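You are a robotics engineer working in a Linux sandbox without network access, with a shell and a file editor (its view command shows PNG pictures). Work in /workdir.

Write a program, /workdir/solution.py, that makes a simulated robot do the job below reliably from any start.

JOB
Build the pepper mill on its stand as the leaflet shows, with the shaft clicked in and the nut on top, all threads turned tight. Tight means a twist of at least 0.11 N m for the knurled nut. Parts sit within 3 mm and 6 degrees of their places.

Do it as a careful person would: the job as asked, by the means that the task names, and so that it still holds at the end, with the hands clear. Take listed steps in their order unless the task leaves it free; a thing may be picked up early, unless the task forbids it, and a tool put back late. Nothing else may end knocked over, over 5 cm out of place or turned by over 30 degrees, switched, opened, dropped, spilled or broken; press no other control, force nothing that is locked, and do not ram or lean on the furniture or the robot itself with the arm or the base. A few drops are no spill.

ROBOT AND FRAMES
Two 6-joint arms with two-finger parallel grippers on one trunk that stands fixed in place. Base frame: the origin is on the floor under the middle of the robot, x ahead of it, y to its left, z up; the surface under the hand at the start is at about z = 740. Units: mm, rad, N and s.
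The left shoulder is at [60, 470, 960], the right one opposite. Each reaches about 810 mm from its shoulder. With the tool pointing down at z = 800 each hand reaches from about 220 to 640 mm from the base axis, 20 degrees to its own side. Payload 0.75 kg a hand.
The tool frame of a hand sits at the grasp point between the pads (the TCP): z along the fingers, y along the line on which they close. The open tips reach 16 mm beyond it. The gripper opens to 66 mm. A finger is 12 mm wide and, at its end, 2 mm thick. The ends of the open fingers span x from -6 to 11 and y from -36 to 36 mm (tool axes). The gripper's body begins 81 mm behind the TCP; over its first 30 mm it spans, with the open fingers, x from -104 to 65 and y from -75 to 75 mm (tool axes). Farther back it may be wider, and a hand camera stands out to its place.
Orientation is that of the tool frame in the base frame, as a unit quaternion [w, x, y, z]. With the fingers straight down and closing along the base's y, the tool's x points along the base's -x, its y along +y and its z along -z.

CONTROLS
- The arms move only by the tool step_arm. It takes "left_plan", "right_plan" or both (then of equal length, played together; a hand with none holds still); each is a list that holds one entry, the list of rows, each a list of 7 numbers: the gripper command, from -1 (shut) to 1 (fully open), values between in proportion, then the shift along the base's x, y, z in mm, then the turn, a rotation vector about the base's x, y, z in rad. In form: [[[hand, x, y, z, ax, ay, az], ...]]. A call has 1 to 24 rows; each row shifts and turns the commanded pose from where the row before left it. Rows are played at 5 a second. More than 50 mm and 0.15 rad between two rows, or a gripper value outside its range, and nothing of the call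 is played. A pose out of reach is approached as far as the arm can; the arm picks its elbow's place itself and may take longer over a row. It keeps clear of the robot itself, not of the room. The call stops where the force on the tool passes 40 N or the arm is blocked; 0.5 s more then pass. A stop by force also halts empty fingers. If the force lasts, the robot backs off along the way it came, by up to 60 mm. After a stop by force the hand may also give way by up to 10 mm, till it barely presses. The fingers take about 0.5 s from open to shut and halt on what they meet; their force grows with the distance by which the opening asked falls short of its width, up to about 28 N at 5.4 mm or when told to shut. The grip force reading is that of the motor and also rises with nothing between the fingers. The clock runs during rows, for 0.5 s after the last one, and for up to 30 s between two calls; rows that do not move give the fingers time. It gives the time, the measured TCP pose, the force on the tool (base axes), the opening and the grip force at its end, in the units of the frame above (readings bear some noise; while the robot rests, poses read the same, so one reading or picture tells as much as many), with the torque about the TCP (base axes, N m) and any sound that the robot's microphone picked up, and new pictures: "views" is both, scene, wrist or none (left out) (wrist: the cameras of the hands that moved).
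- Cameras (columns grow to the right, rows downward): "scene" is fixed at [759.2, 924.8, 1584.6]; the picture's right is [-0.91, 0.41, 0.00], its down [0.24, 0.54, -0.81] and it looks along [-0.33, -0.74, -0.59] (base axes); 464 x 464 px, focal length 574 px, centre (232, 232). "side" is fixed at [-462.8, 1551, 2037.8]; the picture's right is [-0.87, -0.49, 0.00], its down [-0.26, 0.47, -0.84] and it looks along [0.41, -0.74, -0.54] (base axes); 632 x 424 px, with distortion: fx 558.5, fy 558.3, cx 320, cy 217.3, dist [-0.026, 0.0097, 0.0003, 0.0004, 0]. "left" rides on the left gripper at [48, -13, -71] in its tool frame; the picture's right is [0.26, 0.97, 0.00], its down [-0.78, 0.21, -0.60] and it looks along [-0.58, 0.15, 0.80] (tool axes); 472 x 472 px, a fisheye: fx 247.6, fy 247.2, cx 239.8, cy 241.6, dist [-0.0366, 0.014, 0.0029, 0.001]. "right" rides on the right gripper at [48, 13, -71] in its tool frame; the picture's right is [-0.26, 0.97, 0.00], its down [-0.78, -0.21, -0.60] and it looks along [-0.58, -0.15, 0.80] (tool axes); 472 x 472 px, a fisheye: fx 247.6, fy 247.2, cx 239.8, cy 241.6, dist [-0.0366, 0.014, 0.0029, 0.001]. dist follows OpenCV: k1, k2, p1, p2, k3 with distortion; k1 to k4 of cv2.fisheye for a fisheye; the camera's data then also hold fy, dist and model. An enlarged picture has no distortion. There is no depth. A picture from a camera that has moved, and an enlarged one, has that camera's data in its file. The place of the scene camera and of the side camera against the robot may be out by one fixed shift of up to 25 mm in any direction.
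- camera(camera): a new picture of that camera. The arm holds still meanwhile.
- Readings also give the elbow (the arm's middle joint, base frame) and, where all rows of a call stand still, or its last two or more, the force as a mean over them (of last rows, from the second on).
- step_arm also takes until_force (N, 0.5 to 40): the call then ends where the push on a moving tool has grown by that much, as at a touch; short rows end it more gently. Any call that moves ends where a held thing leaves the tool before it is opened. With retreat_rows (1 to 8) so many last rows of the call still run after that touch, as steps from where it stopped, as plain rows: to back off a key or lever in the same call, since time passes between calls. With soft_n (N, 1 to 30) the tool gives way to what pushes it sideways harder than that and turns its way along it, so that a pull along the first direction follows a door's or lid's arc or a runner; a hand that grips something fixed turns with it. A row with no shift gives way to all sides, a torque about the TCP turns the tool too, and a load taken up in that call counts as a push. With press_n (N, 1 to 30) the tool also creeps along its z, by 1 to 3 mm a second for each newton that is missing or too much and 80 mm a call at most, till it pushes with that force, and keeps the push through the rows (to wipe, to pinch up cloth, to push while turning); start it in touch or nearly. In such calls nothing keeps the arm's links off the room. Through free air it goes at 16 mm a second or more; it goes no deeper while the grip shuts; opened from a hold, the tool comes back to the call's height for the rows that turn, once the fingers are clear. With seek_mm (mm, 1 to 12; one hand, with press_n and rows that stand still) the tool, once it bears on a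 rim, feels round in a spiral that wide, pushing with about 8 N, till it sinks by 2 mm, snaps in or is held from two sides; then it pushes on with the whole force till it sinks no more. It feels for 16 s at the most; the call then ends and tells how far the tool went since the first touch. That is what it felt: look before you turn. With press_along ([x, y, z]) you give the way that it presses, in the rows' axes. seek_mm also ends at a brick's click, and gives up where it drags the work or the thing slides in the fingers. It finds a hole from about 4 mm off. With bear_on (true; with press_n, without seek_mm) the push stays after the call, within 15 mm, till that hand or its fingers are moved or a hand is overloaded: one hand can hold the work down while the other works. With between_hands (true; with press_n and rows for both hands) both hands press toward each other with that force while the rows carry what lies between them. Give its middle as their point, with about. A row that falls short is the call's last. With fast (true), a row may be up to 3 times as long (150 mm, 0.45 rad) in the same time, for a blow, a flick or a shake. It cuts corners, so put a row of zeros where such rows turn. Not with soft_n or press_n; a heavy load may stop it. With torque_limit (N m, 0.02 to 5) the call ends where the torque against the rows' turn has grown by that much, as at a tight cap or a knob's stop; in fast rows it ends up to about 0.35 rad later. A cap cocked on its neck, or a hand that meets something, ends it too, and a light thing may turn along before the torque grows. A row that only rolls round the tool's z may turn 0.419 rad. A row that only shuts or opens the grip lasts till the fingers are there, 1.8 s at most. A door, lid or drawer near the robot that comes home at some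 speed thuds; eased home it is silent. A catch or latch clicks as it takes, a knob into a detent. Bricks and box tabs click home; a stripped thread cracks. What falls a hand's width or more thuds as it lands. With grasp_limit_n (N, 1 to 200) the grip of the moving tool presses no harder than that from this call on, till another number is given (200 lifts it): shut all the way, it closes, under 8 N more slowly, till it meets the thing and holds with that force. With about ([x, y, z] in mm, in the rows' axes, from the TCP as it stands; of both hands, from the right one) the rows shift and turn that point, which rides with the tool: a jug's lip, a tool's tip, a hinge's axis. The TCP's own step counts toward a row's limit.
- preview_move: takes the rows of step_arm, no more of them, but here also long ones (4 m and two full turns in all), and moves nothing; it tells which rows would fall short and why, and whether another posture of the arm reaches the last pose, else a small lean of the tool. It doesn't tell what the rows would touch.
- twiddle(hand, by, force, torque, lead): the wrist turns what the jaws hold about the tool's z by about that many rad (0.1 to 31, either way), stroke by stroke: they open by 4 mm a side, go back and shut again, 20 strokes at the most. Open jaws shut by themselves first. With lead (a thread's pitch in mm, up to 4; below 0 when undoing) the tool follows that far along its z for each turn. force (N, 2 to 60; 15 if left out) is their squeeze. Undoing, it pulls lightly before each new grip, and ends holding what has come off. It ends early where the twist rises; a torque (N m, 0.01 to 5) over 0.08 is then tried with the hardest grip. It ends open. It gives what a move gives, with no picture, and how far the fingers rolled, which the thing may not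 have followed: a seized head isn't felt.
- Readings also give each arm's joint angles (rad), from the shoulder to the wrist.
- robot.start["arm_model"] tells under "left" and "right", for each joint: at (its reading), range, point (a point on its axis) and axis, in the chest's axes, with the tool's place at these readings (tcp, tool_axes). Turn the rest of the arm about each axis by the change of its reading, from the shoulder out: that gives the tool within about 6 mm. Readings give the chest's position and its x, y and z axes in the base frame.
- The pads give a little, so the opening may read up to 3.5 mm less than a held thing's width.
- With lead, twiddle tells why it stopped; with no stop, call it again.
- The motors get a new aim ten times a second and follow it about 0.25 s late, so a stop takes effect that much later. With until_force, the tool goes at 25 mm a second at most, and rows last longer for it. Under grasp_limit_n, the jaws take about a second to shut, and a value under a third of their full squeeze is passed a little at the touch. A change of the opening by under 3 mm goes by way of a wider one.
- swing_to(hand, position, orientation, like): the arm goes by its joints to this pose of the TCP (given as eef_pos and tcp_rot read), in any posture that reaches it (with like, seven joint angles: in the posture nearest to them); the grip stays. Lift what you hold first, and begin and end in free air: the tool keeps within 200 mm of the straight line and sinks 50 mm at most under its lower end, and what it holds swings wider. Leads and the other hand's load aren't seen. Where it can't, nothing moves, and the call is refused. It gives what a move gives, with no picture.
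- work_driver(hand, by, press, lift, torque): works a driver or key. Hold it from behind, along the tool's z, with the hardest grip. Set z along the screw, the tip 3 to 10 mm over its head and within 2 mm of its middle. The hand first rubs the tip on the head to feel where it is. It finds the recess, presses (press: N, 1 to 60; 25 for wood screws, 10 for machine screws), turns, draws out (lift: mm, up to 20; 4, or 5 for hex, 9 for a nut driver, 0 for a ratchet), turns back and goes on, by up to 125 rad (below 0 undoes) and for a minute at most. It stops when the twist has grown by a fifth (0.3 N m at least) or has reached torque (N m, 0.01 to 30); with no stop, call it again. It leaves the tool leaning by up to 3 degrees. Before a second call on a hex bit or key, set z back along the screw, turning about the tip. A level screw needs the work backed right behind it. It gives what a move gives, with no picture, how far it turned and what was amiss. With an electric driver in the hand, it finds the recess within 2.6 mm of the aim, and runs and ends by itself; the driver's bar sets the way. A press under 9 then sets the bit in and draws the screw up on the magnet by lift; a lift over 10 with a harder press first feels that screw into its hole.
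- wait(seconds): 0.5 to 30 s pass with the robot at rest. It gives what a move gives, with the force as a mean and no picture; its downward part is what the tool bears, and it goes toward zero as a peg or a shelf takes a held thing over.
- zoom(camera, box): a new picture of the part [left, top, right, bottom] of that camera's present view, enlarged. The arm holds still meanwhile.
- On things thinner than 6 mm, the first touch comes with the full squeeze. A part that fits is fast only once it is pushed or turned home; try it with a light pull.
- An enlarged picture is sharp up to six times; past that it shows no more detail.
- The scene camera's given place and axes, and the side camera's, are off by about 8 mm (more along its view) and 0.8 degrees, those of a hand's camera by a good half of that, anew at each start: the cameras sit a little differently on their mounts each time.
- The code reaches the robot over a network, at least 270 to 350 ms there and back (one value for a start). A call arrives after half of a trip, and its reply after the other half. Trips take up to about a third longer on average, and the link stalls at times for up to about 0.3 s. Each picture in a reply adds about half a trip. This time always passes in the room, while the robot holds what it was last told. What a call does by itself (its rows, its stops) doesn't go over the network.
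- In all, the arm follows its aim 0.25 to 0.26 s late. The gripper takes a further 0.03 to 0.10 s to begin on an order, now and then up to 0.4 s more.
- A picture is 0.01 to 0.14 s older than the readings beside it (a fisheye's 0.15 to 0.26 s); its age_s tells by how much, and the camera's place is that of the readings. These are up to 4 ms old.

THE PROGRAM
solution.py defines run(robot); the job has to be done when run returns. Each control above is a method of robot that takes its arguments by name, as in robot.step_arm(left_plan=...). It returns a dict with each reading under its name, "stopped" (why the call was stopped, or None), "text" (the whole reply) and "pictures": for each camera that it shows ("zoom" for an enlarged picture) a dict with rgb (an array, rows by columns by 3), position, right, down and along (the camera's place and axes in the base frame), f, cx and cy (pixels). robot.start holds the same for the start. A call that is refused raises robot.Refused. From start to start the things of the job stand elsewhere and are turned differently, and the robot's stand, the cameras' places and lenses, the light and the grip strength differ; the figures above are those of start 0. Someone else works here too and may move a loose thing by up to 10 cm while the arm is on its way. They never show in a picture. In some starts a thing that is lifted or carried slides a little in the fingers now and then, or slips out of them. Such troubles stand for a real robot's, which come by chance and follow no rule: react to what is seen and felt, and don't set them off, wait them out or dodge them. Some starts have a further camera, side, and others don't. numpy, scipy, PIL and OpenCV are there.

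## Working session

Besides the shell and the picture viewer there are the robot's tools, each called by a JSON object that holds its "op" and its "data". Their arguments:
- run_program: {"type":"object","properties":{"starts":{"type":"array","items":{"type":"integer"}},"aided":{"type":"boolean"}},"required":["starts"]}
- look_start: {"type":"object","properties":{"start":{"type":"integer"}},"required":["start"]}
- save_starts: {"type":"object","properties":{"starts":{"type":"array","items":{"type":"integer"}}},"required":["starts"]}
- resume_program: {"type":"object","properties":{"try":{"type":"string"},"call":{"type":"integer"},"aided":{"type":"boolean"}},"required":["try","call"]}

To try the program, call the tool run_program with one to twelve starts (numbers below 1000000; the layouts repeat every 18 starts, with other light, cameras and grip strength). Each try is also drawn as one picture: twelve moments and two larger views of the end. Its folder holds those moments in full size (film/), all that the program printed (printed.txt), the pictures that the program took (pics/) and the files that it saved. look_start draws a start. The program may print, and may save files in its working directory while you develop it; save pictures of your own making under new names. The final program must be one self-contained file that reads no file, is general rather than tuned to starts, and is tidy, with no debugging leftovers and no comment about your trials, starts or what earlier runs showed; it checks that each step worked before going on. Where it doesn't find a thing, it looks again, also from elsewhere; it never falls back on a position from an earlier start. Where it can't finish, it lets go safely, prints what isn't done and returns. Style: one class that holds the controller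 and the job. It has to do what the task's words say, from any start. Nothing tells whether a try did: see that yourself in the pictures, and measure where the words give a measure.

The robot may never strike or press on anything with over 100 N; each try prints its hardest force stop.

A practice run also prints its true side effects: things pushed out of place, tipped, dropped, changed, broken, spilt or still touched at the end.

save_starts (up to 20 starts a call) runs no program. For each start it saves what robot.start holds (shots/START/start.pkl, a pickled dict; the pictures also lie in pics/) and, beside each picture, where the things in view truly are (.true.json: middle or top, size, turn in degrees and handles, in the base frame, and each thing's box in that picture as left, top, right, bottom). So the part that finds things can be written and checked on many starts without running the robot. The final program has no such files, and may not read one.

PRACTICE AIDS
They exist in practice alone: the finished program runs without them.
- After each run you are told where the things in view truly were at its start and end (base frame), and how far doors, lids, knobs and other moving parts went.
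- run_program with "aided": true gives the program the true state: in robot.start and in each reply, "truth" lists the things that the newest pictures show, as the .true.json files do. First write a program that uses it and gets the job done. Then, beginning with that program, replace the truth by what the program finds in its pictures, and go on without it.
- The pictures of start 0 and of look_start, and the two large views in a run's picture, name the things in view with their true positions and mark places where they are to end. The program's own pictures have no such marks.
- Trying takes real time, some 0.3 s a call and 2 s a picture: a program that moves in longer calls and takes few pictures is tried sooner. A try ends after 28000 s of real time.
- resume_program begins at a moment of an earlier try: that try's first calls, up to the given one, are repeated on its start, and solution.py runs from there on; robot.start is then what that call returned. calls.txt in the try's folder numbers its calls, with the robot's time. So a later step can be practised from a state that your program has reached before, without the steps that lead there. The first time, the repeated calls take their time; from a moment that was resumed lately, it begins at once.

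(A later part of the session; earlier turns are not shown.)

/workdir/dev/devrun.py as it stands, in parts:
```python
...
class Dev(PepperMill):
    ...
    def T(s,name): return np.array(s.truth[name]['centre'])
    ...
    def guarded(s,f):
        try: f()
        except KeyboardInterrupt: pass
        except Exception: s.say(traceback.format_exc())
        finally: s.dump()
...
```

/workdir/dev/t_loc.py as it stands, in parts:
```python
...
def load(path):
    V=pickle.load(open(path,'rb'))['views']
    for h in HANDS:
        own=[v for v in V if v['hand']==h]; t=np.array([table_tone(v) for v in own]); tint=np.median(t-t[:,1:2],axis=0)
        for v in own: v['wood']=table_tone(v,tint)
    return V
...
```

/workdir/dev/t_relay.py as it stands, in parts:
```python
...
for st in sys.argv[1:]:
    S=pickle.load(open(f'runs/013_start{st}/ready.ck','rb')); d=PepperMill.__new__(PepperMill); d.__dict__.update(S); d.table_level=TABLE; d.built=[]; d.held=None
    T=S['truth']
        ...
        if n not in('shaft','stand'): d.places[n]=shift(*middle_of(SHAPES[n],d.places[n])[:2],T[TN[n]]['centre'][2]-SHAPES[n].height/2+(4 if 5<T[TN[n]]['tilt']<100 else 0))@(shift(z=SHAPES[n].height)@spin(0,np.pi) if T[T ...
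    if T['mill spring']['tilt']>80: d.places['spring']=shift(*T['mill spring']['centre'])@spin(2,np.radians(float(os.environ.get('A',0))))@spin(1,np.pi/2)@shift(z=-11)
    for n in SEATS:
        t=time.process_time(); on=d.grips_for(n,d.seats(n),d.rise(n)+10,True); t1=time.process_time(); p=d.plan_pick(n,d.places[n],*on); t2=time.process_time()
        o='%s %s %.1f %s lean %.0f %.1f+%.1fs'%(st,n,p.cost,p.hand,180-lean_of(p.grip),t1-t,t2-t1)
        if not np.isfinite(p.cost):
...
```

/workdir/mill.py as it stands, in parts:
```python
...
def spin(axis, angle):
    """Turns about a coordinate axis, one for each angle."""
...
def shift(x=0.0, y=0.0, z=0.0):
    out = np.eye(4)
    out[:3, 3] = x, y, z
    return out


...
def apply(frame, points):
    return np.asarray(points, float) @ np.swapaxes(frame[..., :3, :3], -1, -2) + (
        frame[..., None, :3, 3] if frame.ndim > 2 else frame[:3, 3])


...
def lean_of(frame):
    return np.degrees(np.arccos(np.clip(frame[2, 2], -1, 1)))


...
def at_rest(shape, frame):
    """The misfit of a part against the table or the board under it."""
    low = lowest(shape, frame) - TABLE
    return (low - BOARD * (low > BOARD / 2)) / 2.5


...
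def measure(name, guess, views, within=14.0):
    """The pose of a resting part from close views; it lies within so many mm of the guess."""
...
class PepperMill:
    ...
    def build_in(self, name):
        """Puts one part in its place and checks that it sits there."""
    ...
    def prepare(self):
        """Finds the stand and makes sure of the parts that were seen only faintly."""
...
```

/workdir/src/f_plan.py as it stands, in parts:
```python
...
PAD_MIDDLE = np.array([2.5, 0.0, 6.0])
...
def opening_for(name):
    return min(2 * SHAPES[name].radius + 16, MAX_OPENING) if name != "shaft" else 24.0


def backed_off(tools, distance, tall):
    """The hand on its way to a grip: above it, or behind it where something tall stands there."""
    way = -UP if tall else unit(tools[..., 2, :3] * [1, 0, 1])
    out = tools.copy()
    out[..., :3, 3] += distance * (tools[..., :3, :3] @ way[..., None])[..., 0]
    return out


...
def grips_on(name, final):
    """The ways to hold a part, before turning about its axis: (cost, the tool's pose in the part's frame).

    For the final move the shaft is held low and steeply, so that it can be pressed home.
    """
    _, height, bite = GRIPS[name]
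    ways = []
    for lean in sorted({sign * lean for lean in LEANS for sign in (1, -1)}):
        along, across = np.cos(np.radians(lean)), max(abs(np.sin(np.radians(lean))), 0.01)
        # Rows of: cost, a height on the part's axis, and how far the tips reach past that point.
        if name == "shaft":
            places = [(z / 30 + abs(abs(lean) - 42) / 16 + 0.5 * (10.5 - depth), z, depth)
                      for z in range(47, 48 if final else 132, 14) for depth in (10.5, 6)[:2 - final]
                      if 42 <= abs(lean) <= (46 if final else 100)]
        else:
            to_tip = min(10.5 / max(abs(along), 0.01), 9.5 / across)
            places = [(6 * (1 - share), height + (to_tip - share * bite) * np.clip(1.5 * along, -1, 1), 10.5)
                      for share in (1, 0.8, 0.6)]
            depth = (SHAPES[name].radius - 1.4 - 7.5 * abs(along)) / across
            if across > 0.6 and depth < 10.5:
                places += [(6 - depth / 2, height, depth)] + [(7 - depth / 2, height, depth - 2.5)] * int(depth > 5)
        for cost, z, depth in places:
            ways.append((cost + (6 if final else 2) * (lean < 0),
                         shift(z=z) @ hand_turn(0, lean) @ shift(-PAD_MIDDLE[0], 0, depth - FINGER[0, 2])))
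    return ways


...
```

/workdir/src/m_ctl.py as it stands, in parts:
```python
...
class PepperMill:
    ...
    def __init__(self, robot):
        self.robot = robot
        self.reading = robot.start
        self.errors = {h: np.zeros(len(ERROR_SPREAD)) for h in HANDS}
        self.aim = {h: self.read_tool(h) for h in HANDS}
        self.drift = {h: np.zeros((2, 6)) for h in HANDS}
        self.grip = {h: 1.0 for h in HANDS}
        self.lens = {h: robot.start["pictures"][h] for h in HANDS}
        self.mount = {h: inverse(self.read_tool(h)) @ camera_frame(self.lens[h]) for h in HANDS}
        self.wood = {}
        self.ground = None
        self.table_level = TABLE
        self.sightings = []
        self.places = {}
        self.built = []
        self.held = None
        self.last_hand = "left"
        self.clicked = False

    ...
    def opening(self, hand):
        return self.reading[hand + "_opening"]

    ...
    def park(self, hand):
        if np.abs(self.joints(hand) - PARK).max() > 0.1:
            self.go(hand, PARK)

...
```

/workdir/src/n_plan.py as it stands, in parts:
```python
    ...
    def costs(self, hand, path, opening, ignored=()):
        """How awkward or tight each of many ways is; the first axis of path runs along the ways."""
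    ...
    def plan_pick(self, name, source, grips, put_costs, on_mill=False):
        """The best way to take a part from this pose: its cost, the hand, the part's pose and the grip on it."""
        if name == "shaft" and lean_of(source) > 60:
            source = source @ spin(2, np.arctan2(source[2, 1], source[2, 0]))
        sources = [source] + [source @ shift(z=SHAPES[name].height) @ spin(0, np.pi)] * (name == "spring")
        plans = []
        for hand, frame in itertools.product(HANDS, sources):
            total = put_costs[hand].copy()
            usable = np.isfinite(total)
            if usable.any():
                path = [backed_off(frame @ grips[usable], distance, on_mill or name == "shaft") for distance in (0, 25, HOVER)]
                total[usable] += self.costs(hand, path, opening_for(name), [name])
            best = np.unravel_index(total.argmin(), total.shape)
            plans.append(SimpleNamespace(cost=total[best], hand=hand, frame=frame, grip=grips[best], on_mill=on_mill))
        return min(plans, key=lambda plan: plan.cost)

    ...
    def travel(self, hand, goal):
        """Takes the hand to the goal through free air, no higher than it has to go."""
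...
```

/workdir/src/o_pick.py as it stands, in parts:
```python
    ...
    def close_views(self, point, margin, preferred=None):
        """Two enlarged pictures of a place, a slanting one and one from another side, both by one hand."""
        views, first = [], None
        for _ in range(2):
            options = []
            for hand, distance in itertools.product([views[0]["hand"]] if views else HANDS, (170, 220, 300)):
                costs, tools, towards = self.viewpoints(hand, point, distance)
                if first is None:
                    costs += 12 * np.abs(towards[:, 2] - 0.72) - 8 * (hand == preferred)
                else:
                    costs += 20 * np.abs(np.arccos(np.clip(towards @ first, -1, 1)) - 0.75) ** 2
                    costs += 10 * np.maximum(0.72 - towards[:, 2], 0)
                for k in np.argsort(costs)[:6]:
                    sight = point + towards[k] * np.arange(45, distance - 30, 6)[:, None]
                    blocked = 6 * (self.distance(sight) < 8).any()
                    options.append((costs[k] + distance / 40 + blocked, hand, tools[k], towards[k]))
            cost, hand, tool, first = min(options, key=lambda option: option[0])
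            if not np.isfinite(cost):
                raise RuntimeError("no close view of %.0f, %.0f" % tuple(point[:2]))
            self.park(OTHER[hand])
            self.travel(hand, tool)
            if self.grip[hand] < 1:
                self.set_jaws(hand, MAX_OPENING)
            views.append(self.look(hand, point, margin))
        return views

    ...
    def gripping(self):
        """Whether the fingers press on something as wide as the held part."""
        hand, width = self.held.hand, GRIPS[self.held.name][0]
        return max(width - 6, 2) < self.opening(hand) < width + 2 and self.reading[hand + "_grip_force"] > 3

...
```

View /workdir/v/a.png

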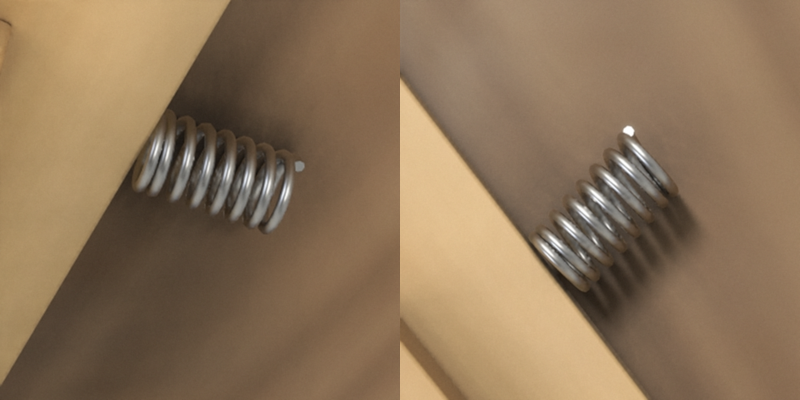

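```bash
cd /workdir; python3 - <<'EOF'
def sub(path, old, new):
    s=open(path).read(); assert old in s,(path,old); open(path,'w').write(s.replace(old,new,1))
sub('src/f_plan.py','''                places += [(6 - depth / 2, height, depth)] + [(7 - depth / 2, height, depth - 2.5)] * int(depth > 5)
''','''                other = (height + 4, depth) if name == "spring" else (height, depth - 2.5)
                places += [(6 - depth / 2, height, depth), (7 - depth / 2, *other)]
''')
sub('src/f_plan.py','''    return min(2 * SHAPES[name].radius + 16, MAX_OPENING) if name != "shaft" else 24.0''','''    return {"shaft": 24.0, "spring": 23.0}.get(name, min(2 * SHAPES[name].radius + 16, MAX_OPENING))''')
sub('src/n_plan.py','''                total[usable] += self.costs(hand, path, opening_for(name), [name])
''','''                total[usable] += self.costs(hand, path, opening_for(name), [name])
                for tool in self.tried:
                    total[usable] += 4 * (np.abs((path[0] - tool) * [20, 20, 20, 1]).max((1, 2)) < 5)
''')
sub('src/m_ctl.py','        self.held = None\n','        self.held = None\n        self.tried = []\n')
sub('src/o_pick.py','''        self.park(OTHER[hand])
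        self.travel(hand, backed_off(frame''','''        self.tried.append(frame @ plan.grip)
        self.park(OTHER[hand])
        self.travel(hand, backed_off(frame''')
sub('src/o_pick.py','''        return max(width - 6, 2) < self.opening(hand) < width + 2 and''','''        return max(width - 6, 2) < self.opening(hand) < width + 2.2 and''')
s=open('dev/t_relay.py').read()
s=s.replace("d.held=None","d.held=None; d.tried=[]")
s=s.replace("d.places['spring']=shift(*T['mill spring']['centre'])@spin(2,np.radians(float(os.environ.get('A',0))))@spin(1,np.pi/2)@shift(z=-11)","V=[v for v in pickle.load(open('runs/014_start11/log.pkl','rb'))['views'] if 'fit' in v and v['fit'][0]=='spring']; F=d.places['spring']=measure('spring',V[0]['fit'][1],V); print(F.round(2)[:3]); d.table_level=TABLE+2.5*at_rest(SHAPES['spring'],F)")
s=s.replace("o='%s %s %.1f %s lean %.0f %.1f+%.1fs'%(st,n,p.cost,p.hand,180-lean_of(p.grip),t1-t,t2-t1)","o='%s %s %.1f %s lean %.0f %s'%(st,n,p.cost,p.hand,180-lean_of(p.grip),apply(p.grip,PAD_MIDDLE).round(1))")
open('dev/t_relay.py','w').write(s)
EOF
python3 dev/t_relay.py 11
cat > solution.py <<'EOF'
import sys; sys.path.insert(0,'/workdir/dev')
from devrun import *
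def run(robot):
    d=Dev(robot); d.stop_at='held_nut'
    def job():
        d.prepare()
        for n in SEATS: d.build_in(n)
    d.guarded(job)
EOF
```

```text
[[  -0.01    0.19    0.98  562.24]
 [   0.04   -0.98    0.19 -395.59]
 [   1.      0.04    0.    746.83]]
11 spring inf left lean 170 [ 0.   0.  13.3] RELAY 18.1 right lean 80 -> [[0.4, -0.9, 0.0], [405.9, -118.2, 746.8]] then 12.6 (360 spots) 33s
```

{"op": "run_program", "data": {"starts": [16,9,0,8], "aided": true}}

```text
start 16: the program ran to its end; ended at 966 s after 590 calls; force stops 0; side effects: pm nut is still touched; picture: runs/021_start16/film.png
truly, at the start (base frame, mm): mill stand middle [368.0, 14.0, 751.0], turned 3.0 degrees; grinding ring middle [327.0, -141.0, 747.0], turned 155.0 degrees; mill spring middle [401.0, -143.0, 751.0], turned -105.0 degrees; mill foot middle [580.0, 216.0, 760.0], turned 16.0 degrees; mill band middle [597.0, 61.0, 749.0], turned -145.0 degrees; mill waist middle [593.0, -75.0, 765.0], turned 115.0 degrees; mill window middle [488.0, 400.0, 764.0], turned 28.0 degrees; mill shoulder middle [444.0, 251.0, 765.0], turned 67.0 degrees; guide bush middle [572.0, -522.0, 748.0], turned 6.0 degrees; drive plate middle [513.0, -296.0, 753.0], turned -134.0 degrees; mill head middle [324.0, 233.0, 763.0], turned -109.0 degrees; mill shaft middle [316.0, -482.0, 860.0], turned -160.0 degrees; knurled nut middle [439.0, -242.0, 759.0], turned 24.0 degrees; mill body board middle [455.0, 260.0, 745.0], turned -90.0 degrees; mill works board middle [396.0, -374.0, 751.0], turned -103.0 degrees
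truly, at the end (base frame, mm): mill stand middle [368.0, 15.0, 751.0], turned 3.0 degrees; grinding ring middle [369.0, 15.0, 773.0], turned 111.0 degrees; mill spring middle [368.0, 15.0, 791.0], turned 34.0 degrees; mill foot middle [370.0, 16.0, 786.0], turned -125.0 degrees; mill band middle [370.0, 16.0, 811.0], turned 160.0 degrees; mill waist middle [370.0, 17.0, 841.0], turned 162.0 degrees; mill window middle [370.0, 16.0, 875.0], turned 2.0 degrees; mill shoulder middle [369.0, 15.0, 900.0], turned -178.0 degrees; guide bush middle [369.0, 15.0, 915.0], turned 42.0 degrees; drive plate middle [368.0, 15.0, 929.0], turned 3.0 degrees; mill head middle [368.0, 15.0, 938.0], turned -47.0 degrees; mill shaft middle [368.0, 15.0, 862.0], turned 93.0 degrees; knurled nut middle [438.0, -242.0, 791.0], turned 24.0 degrees; mill works board middle [396.0, -374.0, 751.0], turned -103.0 degrees; pepper mill leaflet middle [765.0, -47.0, 873.0], turned -86.0 degrees; mill body board middle [455.0, 260.0, 745.0], turned -90.0 degrees

start 9: the program ran to its end; ended at 751 s after 492 calls; force stops 0; side effects: pm shoulder is still touched; picture: runs/021_start9/film.png
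truly, at the start (base frame, mm): mill stand middle [356.0, -65.0, 751.0], turned -178.0 degrees; grinding ring middle [317.0, -310.0, 747.0], turned 126.0 degrees; mill spring middle [427.0, -538.0, 751.0], turned 179.0 degrees; mill foot middle [501.0, 439.0, 760.0], turned -165.0 degrees; mill band middle [306.0, 141.0, 749.0], turned 5.0 degrees; mill waist middle [389.0, 98.0, 772.0], turned 144.0 degrees; mill window middle [594.0, 165.0, 754.0], turned 160.0 degrees; mill shoulder middle [589.0, 299.0, 755.0], turned 78.0 degrees; guide bush middle [563.0, -151.0, 748.0], turned -64.0 degrees; drive plate middle [465.0, -201.0, 756.0], turned 174.0 degrees; mill head middle [593.0, 56.0, 763.0], turned -134.0 degrees; mill shaft middle [587.0, -365.0, 850.0], turned -128.0 degrees; knurled nut middle [392.0, 30.0, 749.0], turned -152.0 degrees; mill body board middle [455.0, 260.0, 745.0], turned -90.0 degrees; mill works board middle [430.0, -347.0, 751.0], turned -92.0 degrees
truly, at the end (base frame, mm): mill stand middle [357.0, -65.0, 751.0], turned -178.0 degrees; grinding ring middle [357.0, -66.0, 773.0], turned 77.0 degrees; mill foot middle [358.0, -66.0, 787.0], turned 168.0 degrees; mill band middle [358.0, -66.0, 811.0], turned -177.0 degrees; mill waist middle [359.0, -65.0, 841.0], turned 150.0 degrees; mill window middle [359.0, -65.0, 875.0], turned 101.0 degrees; mill shoulder middle [543.0, 100.0, 840.0], turned -136.0 degrees; guide bush middle [563.0, -151.0, 748.0], turned -64.0 degrees; drive plate middle [465.0, -201.0, 756.0], turned 174.0 degrees; mill head middle [593.0, 56.0, 763.0], turned -134.0 degrees; mill shaft middle [357.0, -65.0, 862.0], turned 2.0 degrees; knurled nut middle [392.0, 30.0, 749.0], turned -152.0 degrees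; mill body board middle [455.0, 260.0, 745.0], turned -90.0 degrees; pepper mill leaflet middle [805.0, -120.0, 873.0], turned -85.0 degrees; mill works board middle [430.0, -347.0, 751.0], turned -92.0 degrees; checked napkin middle [411.0, -732.0, 755.0], its own corners [[436.0, -699.0, 741.0], [472.0, -825.0, 741.0], [437.0, -689.0, 749.0], [352.0, -637.0, 741.0]], 31% lying open

start 0: the program ran to its end; ended at 1215 s after 745 calls; force stops 0; side effects: none; picture: runs/021_start0/film.png
truly, at the start (base frame, mm): mill stand middle [557.0, -150.0, 751.0], turned -121.0 degrees; grinding ring middle [462.0, -639.0, 747.0], turned -92.0 degrees; mill spring middle [388.0, -18.0, 751.0], turned 174.0 degrees; mill foot middle [568.0, 283.0, 766.0], turned -135.0 degrees; mill band middle [322.0, 145.0, 749.0], turned 23.0 degrees; mill waist middle [460.0, 26.0, 775.0], turned -86.0 degrees; mill window middle [353.0, 288.0, 762.0], turned -141.0 degrees; mill shoulder middle [589.0, 14.0, 755.0], turned 65.0 degrees; guide bush middle [325.0, -235.0, 748.0], turned 147.0 degrees; drive plate middle [493.0, -422.0, 756.0], turned -123.0 degrees; mill head middle [308.0, -79.0, 763.0], turned -95.0 degrees; mill shaft middle [554.0, -305.0, 850.0], turned 153.0 degrees; knurled nut middle [390.0, -253.0, 749.0], turned 12.0 degrees; mill body board middle [455.0, 160.0, 745.0], turned -90.0 degrees; mill works board middle [448.0, -470.0, 751.0], turned -83.0 degrees
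truly, at the end (base frame, mm): mill stand middle [557.0, -150.0, 751.0], turned -121.0 degrees; grinding ring middle [558.0, -150.0, 773.0], turned -105.0 degrees; mill spring middle [659.0, -192.0, 746.0], turned 125.0 degrees; mill foot middle [568.0, 283.0, 766.0], turned -135.0 degrees; mill band middle [322.0, 145.0, 749.0], turned 23.0 degrees; mill waist middle [460.0, 26.0, 775.0], turned -86.0 degrees; mill window middle [353.0, 288.0, 762.0], turned -141.0 degrees; mill shoulder middle [589.0, 14.0, 755.0], turned 65.0 degrees; guide bush middle [325.0, -235.0, 748.0], turned 147.0 degrees; drive plate middle [493.0, -422.0, 756.0], turned -123.0 degrees; mill head middle [308.0, -79.0, 763.0], turned -95.0 degrees; mill shaft middle [557.0, -150.0, 862.0], turned 59.0 degrees; knurled nut middle [390.0, -253.0, 749.0], turned 12.0 degrees; mill works board middle [448.0, -470.0, 751.0], turned -83.0 degrees; pepper mill leaflet middle [795.0, -130.0, 873.0], turned -93.0 degrees; striped tea towel middle [693.0, -815.0, 758.0], its own corners [[680.0, -716.0, 741.0], [594.0, -858.0, 741.0], [765.0, -915.0, 741.0], [777.0, -755.0, 772.0]], 23% lying open

start 8: the program ran to its end; ended at 1645 s after 1062 calls; force stops 0; side effects: none; picture: runs/021_start8/film.png
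truly, at the start (base frame, mm): mill stand middle [359.0, -121.0, 751.0], turned -158.0 degrees; grinding ring middle [559.0, -496.0, 747.0], turned -131.0 degrees; mill spring middle [265.0, -334.0, 751.0], turned -111.0 degrees; mill foot middle [523.0, 293.0, 767.0], turned 135.0 degrees; mill band middle [535.0, -12.0, 749.0], turned -142.0 degrees; mill waist middle [273.0, 89.0, 765.0], turned 103.0 degrees; mill window middle [342.0, 281.0, 764.0], turned -177.0 degrees; mill shoulder middle [427.0, 297.0, 765.0], turned -157.0 degrees; guide bush middle [460.0, -263.0, 754.0], turned 49.0 degrees; drive plate middle [424.0, -374.0, 756.0], turned 31.0 degrees; mill head middle [505.0, 173.0, 773.0], turned 82.0 degrees; mill shaft middle [387.0, -558.0, 860.0], turned -6.0 degrees; knurled nut middle [539.0, -329.0, 749.0], turned -152.0 degrees; mill works board middle [434.0, -431.0, 751.0], turned -77.0 degrees; mill body board middle [427.0, 202.0, 745.0], turned -85.0 degrees; pepper mill leaflet middle [714.0, -51.0, 873.0], turned -89.0 degrees
truly, at the end (base frame, mm): mill stand middle [359.0, -121.0, 751.0], turned -158.0 degrees; grinding ring middle [358.0, -120.0, 773.0], turned -27.0 degrees; mill spring middle [359.0, -122.0, 791.0], turned -3.0 degrees; mill foot middle [358.0, -120.0, 787.0], turned 113.0 degrees; mill band middle [358.0, -119.0, 811.0], turned 44.0 degrees; mill waist middle [357.0, -119.0, 841.0], turned -128.0 degrees; mill window middle [362.0, -112.0, 877.0], turned -19.0 degrees; mill shoulder middle [363.0, -128.0, 904.0], turned 40.0 degrees; guide bush middle [460.0, -263.0, 754.0], turned 49.0 degrees; drive plate middle [424.0, -374.0, 756.0], turned 31.0 degrees; mill head middle [505.0, 173.0, 773.0],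 turned 82.0 degrees; mill shaft middle [359.0, -121.0, 862.0], turned 22.0 degrees; knurled nut middle [539.0, -329.0, 749.0], turned -152.0 degrees; pepper mill leaflet middle [714.0, -51.0, 873.0], turned -89.0 degrees; mill works board middle [434.0, -431.0, 751.0], turned -77.0 degrees; mill body board middle [427.0, 202.0, 745.0], turned -85.0 degrees
```

```bash
cd /workdir; cat > dev/lg <<'EOF'
#!/bin/bash
# lg run [pattern] : compact log
cut -c1-${W:-190} runs/$1/log.txt | sed -E 's/ +/ /g; s/\[ /[/g; s/ \]/]/g' | grep -E "${2:-.}"
EOF
chmod +x dev/lg; dev/lg 021_start16 | grep -v -E "at grip|shut|lower|CHECK|above|in hand" | cut -c1-150
```

```text
[84 114s] [('stand', np.float64(0.99), np.float64(2.0)), ('shaft', np.float64(1.09), np.float64(2.0)), ('ring', np.float64(1.1), np.float64(1.0)), ('s
[90 153s] inspect stand e[2.5 -0.4 0.9] lean 0.2/0 yaw -0.6 score 0.99 0.40 left v [34, 35]
[97 164s] inspect plate e[-124.5 -414.9 12.] lean 76.6/42 yaw 10.4 score -0.26 0.11 right v [36, 37]
[102 171s] inspect plate e[-0. -0.6 1.] lean 41.9/42 yaw -8.5 score 0.77 0.37 right v [38, 39]
[107 178s] inspect shaft e[-0.5 1.2 1.4] lean 0.3/0 yaw -0.7 score 1.03 0.40 right v [40, 41]
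[107 178s] plan shaft 3.290150010200489 right [5.87 -0. 49.79] lean 42 True
[111 185s] grasp shaft e[-1.6 -0.4 1.2] lean 0.7/0 yaw -0.5 score 0.36 [0. -0.4 -0.2 0.6 -0.6 0.2] right v [42]
[125 204s] sight score 0.17 [-0.2 -0.7 0.6 0. 0. 0.1] right v [44, 45]
[132 219s] stirred shaft [-0.8 -0.6 2.4 -0. -0.1 0.2] F [-6.8, -7.0, 2.2] o 4.2 true [0. -3. 3.] tilt 2 yaw 94.0
[133 221s] press shaft [0.2 2.3 0.2 0.8 -0.3 -0.] F [-5.0, -7.3, 7.2] o 4.2 true [2. 2. 1.] tilt 1 yaw 93.0
[134 224s] step_arm ['heard: snap']
[134 224s] press shaft [-0.1 1.7 -1.4 0.5 -0.4 0.4] F [-12.4, -16.7, 14.3] o 4.2 true [0. 1. 0.] tilt 0 yaw 93.0
[142 235s] inspect ring e[2. -0.4 1.3] lean 0.1/0 score 1.00 0.40 right v [47, 48]
[142 235s] plan ring 4.926068202607794 right [3.31 4.96 18.26] lean 44 True
[146 242s] grasp ring e[2.5 0.1 1.5] lean 0.5/0 score 0.41 [0.5 0.6 0.2 -0.1 0.3 0.] right v [49]
[156 255s] sight score 0.25 [0.7 1.6 -0.7 -0. 0. 0.1] right v [51, 52]
[174 285s] seat ring e[2.9 -0.9 0.1] lean 0.3/1 score 0.24 [-0.2 0.7 0.3 -0.2 0.2 -0.7] right v [54, 55]
[175 288s] swing_to ['heard: pop']
[179 292s] inspect spring e[2.1 0.7 -2.4] lean 0.2/0 score 0.83 0.21 right v [56, 57]
[179 292s] plan spring 5.406981403574805 right [4.22 4.22 20.46] lean 44 True
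[183 299s] grasp spring e[1.3 0.1 -2.2] lean 0.5/0 score 0.32 [-0.8 -0.5 0.2 0.3 -0.2 0.] right v [58]
[195 317s] sight score 0.27 [0.1 -0.1 0.2 -0. -0. -0.1] right v [60, 61]
[213 349s] seat spring e[2.6 0.3 -0.3] lean 2.2/0 score 0.22 [0.6 1.4 -1. 1.9 -0.9 -0.] right v [63, 64]
[220 360s] inspect foot e[3.5 -3.4 -0.8] lean 0.1/0 score 0.49 0.20 left v [65, 66]
[225 369s] inspect foot e[72.3 -269.7 2.8] lean 14.6/0 score -0.05 0.05 left v [67, 68]
[229 375s] nearby foot [(array([582., 214.]), np.float64(0.98))]
[233 382s] inspect foot e[4.2 -2. -0.7] lean 0.0/0 score 0.66 0.24 left v [71, 72]
[233 382s] plan foot 4.7634122059960395 left [4.22 4.22 25.26] lean 44 True
[237 389s] grasp foot e[2.9 -3.3 -0.9] lean 0.2/0 score 0.39 [-1.3 -1.2 -0.2 0.2 -0.1 0.] left v [73]
[248 408s] sight score 0.25 [-1.1 0.5 -1.5 0. -0. -0.1] left v [75, 76]
[257 429s] stirred foot [-0.4 0. 7.8 0. 0.1 0.] F [-5.0, 3.4, 2.4] o 54.6 true [1. 2. 8.5] tilt 1 yaw -124.0
[258 431s] step_arm ['heard: snap']
[266 441s] seat foot e[2.1 -1.8 -2.1] lean 0.2/0 score 0.18 [1.1 -1.8 -1.1 -0.4 -0.2 4.1] left v [78, 79]
[272 450s] inspect band e[1.1 -3.1 -1.3] lean 0.1/0 score 1.04 0.40 left v [80, 81]
[272 450s] plan band 7.262690884422376 left [4.15 4.15 18.92] lean 42 True
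[276 456s] grasp band e[0.9 -2.5 -0.7] lean 0.0/0 score 0.40 [-0.2 0.6 0.6 0. 0. -0.] left v [82]
[288 472s] sight score 0.30 [-0.4 -0.2 0.1 -0. -0. 0.] left v [84, 85]
[307 502s] seat band e[2. -1.7 -1.4] lean 2.6/0 score 0.21 [1. -0.9 -0.6 1.7 1.8 1.7] left v [87, 88]
[317 518s] inspect waist e[3.1 -0.8 -1.4] lean 0.2/0 score 0.97 0.37 right v [89, 90]
[317 518s] plan waist 4.735431176908007 right [3.36 -5.03 23.58] lean 46 True
[323 529s] grasp waist e[1.8 -1.3 -1.4] lean 0.3/0 score 0.44 [-1.3 -0.4 0. 0.2 0. -0.] right v [91]
[334 544s] sight score 0.23 [1.6 -0.7 0.2 0. 0. -0.1] right v [93, 94]
[351 571s] seat waist e[2.8 1. -0.3] lean 0.3/0 score 0.27 [2.4 3.2 -0.2 -0.2 0.2 4.3] right v [96, 97]
[358 582s] inspect window e[5.6 -2.6 -0.9] lean 0.1/0 score 0.44 0.11 left v [98, 99]
[364 592s] inspect window e[-132.7 -1087.5 5.6] lean 89.6/0 score -0.18 0.06 right v [100, 101]
[371 602s] nearby window [(array([492., 398.]), np.float64(1.0)), (array([492., 399.]), np.float64(1.07)), (array([492., 399.]), np.float64(1.06)), (a
[376 615s] inspect window e[5.6 -2.5 -1.] lean 0.1/0 score 0.57 0.14 left v [104, 105]
[376 615s] plan window 3.2491662858277692 left [6.05 -0. 19.58] lean 46 True
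[380 623s] grasp window e[3. -1.6 -0.5] lean 0.2/0 score 0.31 [-2.6 0.9 0.5 -0.1 -0. -0.] left v [106]
[393 640s] sight score 0.25 [-1.6 0.6 0.3 -0. -0. 0.] left v [108, 109]
[400 658s] stirred window [-0. -2.7 1.8 -0.7 -0.1 -0.1] F [-10.3, 7.2, 2.9] o 51.4 true [1. -1. 2.5] tilt 7 yaw 2.0
[401 664s] stirred window [0.5 -1. 1.1 -0.5 0.2 0.2] F [-10.7, 8.5, 2.6] o 51.4 true [1. 0. 2.5] tilt 5 yaw 2.0
[411 678s] seat window e[3.3 -1.6 -1.3] lean 0.5/0 score 0.20 [3.4 0.2 -2. 0.1 0.3 1.1] left v [111, 112]
[416 685s] inspect shoulder e[4.3 -1.6 -0.5] lean 0.1/0 score 0.89 0.30 left v [113, 114]
[416 685s] plan shoulder 3.6035859169410633 left [-4.88 -3.26 18.92] lean 42 True
[420 692s] grasp shoulder e[2.4 -1.1 -1.2] lean 0.1/0 score 0.36 [-1.9 0.5 -0.7 0. -0.1 0.] left v [115]
[433 712s] sight score 0.28 [-0.1 -1.9 0.1 -0. -0. -0.6] left v [117, 118]
[447 735s] seat shoulder e[2.6 -1.1 -0.6] lean 0.3/0 score 0.34 [1.9 1.7 -0.9 0.1 0. 1.] left v [120, 121]
[454 746s] inspect bush e[0.1 -0.7 0.9] lean 0.1/0 score 1.06 0.35 right v [122, 123]
[454 746s] plan bush 3.5137942075208204 right [2.25 5.43 25.92] lean 42 True
[460 756s] grasp bush e[-0.8 -1.3 -0.6] lean 0.8/0 score 0.34 [-1. -0.5 -1.4 0.7 0.3 -0.] right v [124]
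[471 771s] sight score 0.25 [1.8 1.4 0.9 -0. 0. 0.4] right v [126, 127]
[479 786s] step_arm ['heard: pop']
[480 788s] press bush [-0.3 0.5 -1.5 0.3 0.5 -0.5] F [-4.6, -5.5, 7.3] o 37.8 true [1. 1. 0.] tilt 1 yaw 43.0
[481 790s] press bush [0.1 2.2 -1.8 1. 0.4 -1.] F [3.2, 1.8, 12.3] o 37.8 true [1. 3. 0.] tilt 1 yaw 43.0
[482 793s] press bush [0.2 2.9 -2.7 1.4 0.2 -0.9] F [0.3, -1.4, 14.4] o 37.8 true [1. 3. 0.] tilt 1 yaw 44.0
[491 804s] seat bush e[2.4 0.1 0.5] lean 0.3/0 score 0.30 [-0.1 1.5 -0.6 -0.1 0.3 0.] right v [129, 130]
[497 815s] inspect plate e[0.2 -0.7 1.] lean 41.9/42 yaw -7.5 score 0.75 0.35 right v [131, 132]
[497 815s] plan plate 2.710095464393372 right [-2.25 5.43 20.92] lean 42 True
[501 822s] grasp plate e[-0.2 -0.8 1.1] lean 41.8/42 yaw -7.5 score 0.39 [-0.4 -0.1 0. -0. -0. -0.] right v [133]
[512 838s] sight score 0.28 [-0.5 0.7 -0.6 -0. -0. 0.1] right v [135, 136]
[517 848s] step_arm ['heard: snap']
[518 853s] step_arm ['heard: pop']
[518 853s] stirred plate [0.1 -0.3 25.8 -0.3 0. -0.] F [-11.1, -10.3, -2.1] o 12.2 true [0. 0. 26.] tilt 1 yaw 2.0
[521 859s] press plate [0.4 1.8 -0.9 0.7 0.4 -0.6] F [4.3, 2.5, 10.6] o 12.2 true [1. 2. 0.] tilt 1 yaw 2.0
[522 861s] press plate [0.4 2.2 -1. 1. 0.4 -0.7] F [-2.1, -4.1, 13.5] o 12.2 true [1. 2. 0.] tilt 1 yaw 1.0
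[523 864s] press plate [0.1 4. -1.4 1.7 0.1 -0.7] F [2.3, -2.8, 17.9] o 12.6 true [1. 3. 0.] tilt 1 yaw 1.0
[525 866s] step_arm ['heard: snap']
[532 876s] seat plate e[2.4 -0.5 1.1] lean 0.3/0 yaw -0.5 score 0.33 [0.4 0.2 0.6 0. 0.2 0.3] right v [138, 139]
[539 886s] inspect head e[3.4 -0.5 0.5] lean 0.6/0 score 0.96 0.29 left v [140, 141]
[539 886s] plan head 1.862938356326865 left [4.08 4.08 22.7] lean 40 True
[543 893s] grasp head e[3.7 -0.4 1.] lean 0.3/0 score 0.30 [0. 0. 0.5 0.1 0.8 -0.] left v [142]
[554 909s] sight score 0.25 [-1.7 -0.7 -1.4 -0. -0. 0.] left v [144, 145]
[574 940s] seat head e[2.4 -0.9 -0.2] lean 1.0/0 score 0.24 [1.3 0.2 0.7 -1.2 -0.4 0.6] left v [147, 148]
[581 951s] inspect nut e[-0.1 -0.1 1.5] lean 0.1/0 score 1.08 0.29 right v [149, 150]
[581 951s] plan nut 3.434498387005207 right [4.15 -4.15 18.92] lean 42 True
[585 958s] grasp nut e[0.8 -1.1 0.3] lean 0.2/0 score 0.25 [0.9 -1. -1.2 -0.2 0. 0.] right v [151]
[590 965s] real 1785 cpu 115 mem 461
```

```bash
cd /workdir; dev/lg 021_start16 | sed -n '/sight score 0.25 \[0.7/,/inspect spring/p' | cut -c1-170; sed -n 160,178p runs/021_start16/calls.txt | tr '\n' ';'; echo; dev/lg 021_start9 | grep -v -E "at grip|shut|lower|CHECK|above|in hand|plan" | cut -c1-150 | tail -n +2
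```

```text
[156 255s] sight score 0.25 [0.7 1.6 -0.7 -0. 0. 0.1] right v [51, 52]
[157 255s] in hand ring e[3.1 -1. 0.5] lean 0.3/1 score 0.40 [-0.1 0. -0.1 -0. -0.1 -0.] right v [53]
[159 259s] above ring [-0.4 -1.2 209.4 -0.2 0.1 -0.2] F [13.6, 12.6, 1.7] o 30.4 true [0. 1. 209.] tilt 1 yaw 108.0
[160 264s] lower 20 ring [-1.3 0.5 20.2 -0. 0.3 0.3] F [-7.8, -6.1, 3.2] o 30.4 true [-1. 2. 20.] tilt 1 yaw 108.0
[164 270s] lower 8 ring [-0.5 0.3 8.8 0.1 0.3 0.] F [-2.7, -3.2, 3.3] o 30.4 true [0. 2. 9.] tilt 1 yaw 108.0
[165 272s] lower 0 ring [-0.6 -0.4 -0.1 0. 0.4 -0.1] F [-11.9, -13.6, 9.3] o 30.4 true [0. 1. 0.] tilt 0 yaw 107.0
[174 285s] seat ring e[2.9 -0.9 0.1] lean 0.3/1 score 0.24 [-0.2 0.7 0.3 -0.2 0.2 -0.7] right v [54, 55]
[174 285s] CHECKPOINT put_ring real 538 cpu 71
[175 288s] swing_to ['heard: pop']
[179 292s] inspect spring e[2.1 0.7 -2.4] lean 0.2/0 score 0.83 0.21 right v [56, 57]
160 264.0 s step_arm;161 265.1 s step_arm;162 266.2 s step_arm;163 267.3 s step_arm;164 269.5 s step_arm;165 272.0 s step_arm;166 273.1 s step_arm;167 274.6 s step_arm;168 276.8 s step_arm;169 278.2 s swing_to;170 279.7 s step_arm;171 280.1 s zoom;172 283.0 s swing_to;173 284.8 s swing_to;174 285.2 s zoom;175 287.7 s swing_to;176 289.4 s swing_to;177 289.8 s zoom;178 292.1 s swing_to;
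[90 143s] inspect stand e[3.4 -2.6 3.] lean 0.4/0 yaw -0.2 score 0.98 0.37 right v [34, 35]
[96 153s] inspect shaft e[2.8 -4. 2.] lean 0.4/0 yaw -0.6 score 1.06 0.42 right v [36, 37]
[102 164s] grasp shaft e[4.2 -3.9 1.4] lean 1.1/0 yaw -0.3 score 0.44 [-0.4 0.5 -0.6 0.2 0.9 0.2] right v [38]
[113 181s] sight score 0.16 [0.7 -0.5 1.6 0. 0. 0.1] right v [40, 41]
[120 195s] stirred shaft [0.3 -1.5 3.4 -0. -0.1 -0.1] F [-5.2, -3.5, 0.5] o 4.3 true [0. -7. 5.] tilt 4 yaw 3.0
[121 197s] press shaft [1.6 0.7 -0.6 0.6 -0.1 -0.3] F [-6.2, -7.6, 8.2] o 4.3 true [2. -4. 1.] tilt 2 yaw 2.0
[122 199s] step_arm ['heard: snap']
[122 199s] press shaft [1.4 3. -1.7 1. -0.6 0.3] F [-7.8, -13.5, 15.1] o 4.3 true [1. 0. 0.] tilt 0 yaw 2.0
[130 210s] inspect ring e[2.8 -1.2 2.] lean 0.0/0 score 0.99 0.39 right v [43, 44]
[134 217s] grasp ring e[2.7 -1.3 1.4] lean 0.2/0 score 0.39 [-0.2 -0.1 -0.6 -0.1 0.2 -0.] right v [45]
[144 229s] sight score 0.24 [1.3 1.5 -2.5 -0. -0. -0.1] right v [47, 48]
[163 259s] seat ring e[3.2 -1.8 0.8] lean 0.3/1 score 0.32 [-1. 1. -0.3 0.1 0.3 -0.4] right v [50, 51]
[169 267s] inspect spring e[2.5 -2. -2.1] lean 0.3/0 score 0.94 0.24 right v [52, 53]
[173 273s] grasp spring e[2.7 -2.2 -1.6] lean 0.5/0 score 0.28 [0.1 -0.1 0.5 0.2 0.5 -0.] right v [54]
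[183 286s] sight score 0.24 [0.1 0.5 -0. -0. -0. -0.5] right v [56, 57]
[195 306s] step_arm ['heard: pop']
[196 309s] step_arm ['heard: snap']
[206 321s] seat spring e[3.6 -1.3 0.7] lean 1.7/0 score 0.24 [-1.6 0.3 -1. 1.4 -0.2 -0.] right v [59, 60]
[214 332s] inspect foot e[4.4 -0.2 1.3] lean 0.2/0 score 0.83 0.31 left v [61, 62]
[218 338s] grasp foot e[3. -0.2 0.8] lean 0.2/0 score 0.39 [-1.3 -0. -0.5 -0.1 -0. -0.] left v [63]
[229 353s] sight score 0.26 [-0.5 1.3 1.2 -0. 0. -0.1] left v [65, 66]
[244 378s] seat foot e[3.1 -2.4 1.1] lean 1.6/0 score 0.26 [1.5 -3.8 -2.6 -1.4 -0.5 0.5] left v [68, 69]
[250 386s] inspect band e[3.6 -1. 0.6] lean 0.1/0 score 0.97 0.38 left v [70, 71]
[254 393s] grasp band e[3.4 -3. 0.8] lean 0.0/0 score 0.42 [-0.2 -1.9 0.3 0.1 -0.1 -0.] left v [72]
[266 410s] sight score 0.25 [0.4 -0.7 -0.8 -0. 0. -0.1] left v [74, 75]
[278 429s] step_arm ['heard: snap']
[286 438s] seat band e[2.7 -1.8 0.2] lean 0.3/0 score 0.22 [-0.4 -2.1 -1.7 -0.4 0.6 1.8] left v [77, 78]
[291 446s] inspect waist e[4.7 -2.6 0.9] lean 18.9/19 score 0.79 0.29 left v [79, 80]
[295 452s] grasp waist e[2.9 -1.1 0.3] lean 19.0/19 score 0.40 [-1.8 1.5 -0.6 0.1 -0.2 -0.1] left v [81]
[307 468s] sight score 0.27 [-0.7 0.7 -2.1 -0. -0. -0.] left v [83, 84]
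[324 495s] seat waist e[2.8 -2.5 0.8] lean 0.3/0 score 0.36 [0.7 -2.5 0.5 -0.4 0.3 -1.3] left v [86, 87]
[329 502s] inspect window e[3.9 -2.5 1.3] lean 0.3/0 score 0.90 0.21 left v [88, 89]
[333 508s] grasp window e[-73.9 -1.2 1.3] lean 0.3/0 score 0.03 [3.1 -3.7 0. -0. -0. -0.] left v [90]
[333 508s] TROUBLE the window is no longer there
[337 513s] inspect window e[-72.7 -16.1 14.5] lean 84.2/0 score -0.15 0.06 left v [91, 92]
[342 520s] nearby window [(array([681., 157.]), np.float64(1.03)), (array([567., 266.]), np.float64(0.25)), (array([568., 336.]), np.float64(0.43))]
[348 530s] inspect window e[3.4 -2.8 0.9] lean 0.4/0 score 1.02 0.31 left v [95, 96]
[354 541s] grasp window e[3.2 -3. 1.4] lean 0.5/0 score 0.32 [-0.2 -0.2 0.6 0. -0.1 0.] left v [97]
[364 552s] REFUSED swing_to swing_to was refused: it found no way there; nothing moved [546. 50. 930.] [0.71 0.71 0. 1.03 -0.01 0.84 -0.04] [0.56 1.03
[364 552s] TROUBLE swing_to was refused: it found no way there; nothing moved
[370 562s] set down window [0.5 -0.8 0.3 -0.3 -0.1 0.2] F [-6.4, 8.6, 8.8] o 51.1 true [123. 106. -120.5] tilt 0 yaw 161.0
[380 576s] inspect window e[3.6 -2.4 7.4] lean 179.8/0 score 0.64 0.18 left v [100, 101]
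[380 576s] relay 2.264055104105046 left [-1.68 1.68 8.27] lean 136 [[0.71 0.71 0.]
 [399.75 149.75 773.61]]
[385 588s] grasp window e[4.4 -1.9 6.9] lean 179.6/0 score 0.17 [0.8 0.5 -0.5 -0.3 -0.1 -0.] left v [102]
[399 609s] set down window [2.3 -1. 2.9 -0.1 -0.6 -0.3] F [-7.5, 9.7, 12.8] o 51.5 true [56. 230. -99.5] tilt 88 yaw 133.0
[408 621s] inspect window e[1.5 4.6 2.7] lean 97.7/87 score 0.39 0.09 left v [106, 107]
[412 627s] nearby window [(array([441., 154.]), np.float64(0.27)), (array([438., 161.]), np.float64(1.02)), (array([365., 139.]), np.float64(0.44)), (
[416 636s] inspect window e[-16.1 -14.4 -0.4] lean 86.5/87 score 0.51 0.14 left v [110, 111]
[420 642s] grasp window e[-16.9 -14.1 -0.] lean 86.2/87 score 0.06 [-0.9 0.4 0.3 -0.2 0.2 0.1] left v [112]
[420 642s] TROUBLE the window is no longer there
[424 647s] inspect window e[-2.6 -1.9 2.] lean 91.5/87 score 0.49 0.11 left v [113, 114]
[428 652s] nearby window [(array([446., 161.]), np.float64(0.46)), (array([453., 170.]), np.float64(0.46)), (array([440., 104.]), np.float64(0.31)), (
[432 660s] inspect window e[6.3 -0. 4.6] lean 87.8/87 score 0.69 0.15 left v [117, 118]
[436 665s] grasp window e[2.8 -2. 1.] lean 87.1/87 score 0.25 [-3.6 -2. -3.8 -0.7 -0.1 0.7] left v [119]
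[448 682s] sight score 0.23 [0.4 0.2 0.7 -0. -0. 0.] left v [121, 122]
[457 701s] stirred window [1.2 -1.6 3.5 -0.8 -0.3 0.] F [-7.9, 7.8, 6.4] o 51.3 true [2. 0. 4.5] tilt 2 yaw 100.0
[458 707s] stirred window [1.2 -1.2 -0.8 -0.2 0.4 0.2] F [-10.7, 9.4, 4.5] o 51.3 true [2. 0. 0.5] tilt 0 yaw 101.0
[468 721s] seat window e[2.7 -2.4 0.7] lean 0.9/0 score 0.28 [1.5 -2.5 -0.8 -0.8 -0.2 0.3] left v [124, 125]
[474 730s] inspect shoulder e[4.4 -1.4 1.5] lean 0.1/0 score 0.89 0.34 left v [126, 127]
[478 736s] grasp shoulder e[3.3 -2.4 0.8] lean 0.2/0 score 0.35 [-1.1 -1. -0.7 0.1 0.2 -0.] left v [128]
[485 748s] REFUSED swing_to swing_to was refused: it found no way there; nothing moved [378. -95. 1044.] [0.91 0.85 0. 0.43 0.5 1.36 2.38] [0.73 0.87 
[485 748s] TROUBLE swing_to was refused: it found no way there; nothing moved
[486 748s] REFUSED swing_to swing_to was refused: it found no way there; nothing moved [482. 42. 813.] [0.61 0.82 0. 1.32 0.9 0.76 1.61] [0.73 0.87 0.
[486 748s] TROUBLE swing_to was refused: it found no way there; nothing moved
[487 748s] REFUSED swing_to swing_to was refused: it found no way there; nothing moved [482. 42. 813.] [0.61 0.82 0. 1.32 0.9 0.76 1.61] [0.73 0.87 0.
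[487 748s] TROUBLE swing_to was refused: it found no way there; nothing moved
[488 748s] REFUSED swing_to swing_to was refused: it found no way there; nothing moved [482. 42. 813.] [0.61 0.82 0. 1.32 0.9 0.76 1.61] [0.73 0.87 0.
[488 748s] TROUBLE swing_to was refused: it found no way there; nothing moved
[489 748s] REFUSED swing_to swing_to was refused: it found no way there; nothing moved [482. 42. 813.] [0.61 0.82 0. 1.32 0.9 0.76 1.61] [0.73 0.87 0.
[489 748s] TROUBLE swing_to was refused: it found no way there; nothing moved
[490 748s] REFUSED swing_to swing_to was refused: it found no way there; nothing moved [482. 42. 813.] [0.61 0.82 0. 1.32 0.9 0.76 1.61] [0.73 0.87 0.
[490 748s] TROUBLE swing_to was refused: it found no way there; nothing moved
[491 748s] REFUSED swing_to swing_to was refused: it found no way there; nothing moved [482. 42. 813.] [0.61 0.82 0. 1.32 0.9 0.76 1.61] [0.73 0.87 0.
[491 748s] TROUBLE swing_to was refused: it found no way there; nothing moved
[492 748s] REFUSED swing_to swing_to was refused: it found no way there; nothing moved [482. 42. 813.] [0.61 0.82 0. 1.32 0.9 0.76 1.61] [0.73 0.87 0.
[492 748s] TROUBLE swing_to was refused: it found no way there; nothing moved
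[492 748s] Traceback (most recent call last):
 File "/workdir/dev/devrun.py", line 56, in guarded
 try: f()
 ~^^
 File "solution.py", line 7, in job
 for n in SEATS: d.build_in(n)
 ~~~~~~~~~~^^^
 File "/workdir/mill.py", line 2006, in build_in
 raise RuntimeError("the %s is not in its place (%s)" % (name, problem or "it does not sit right"))
RuntimeError: the shoulder is not in its place (swing_to was refused: it found no way there; nothing moved)
[492 748s] real 1479 cpu 115 mem 462
```

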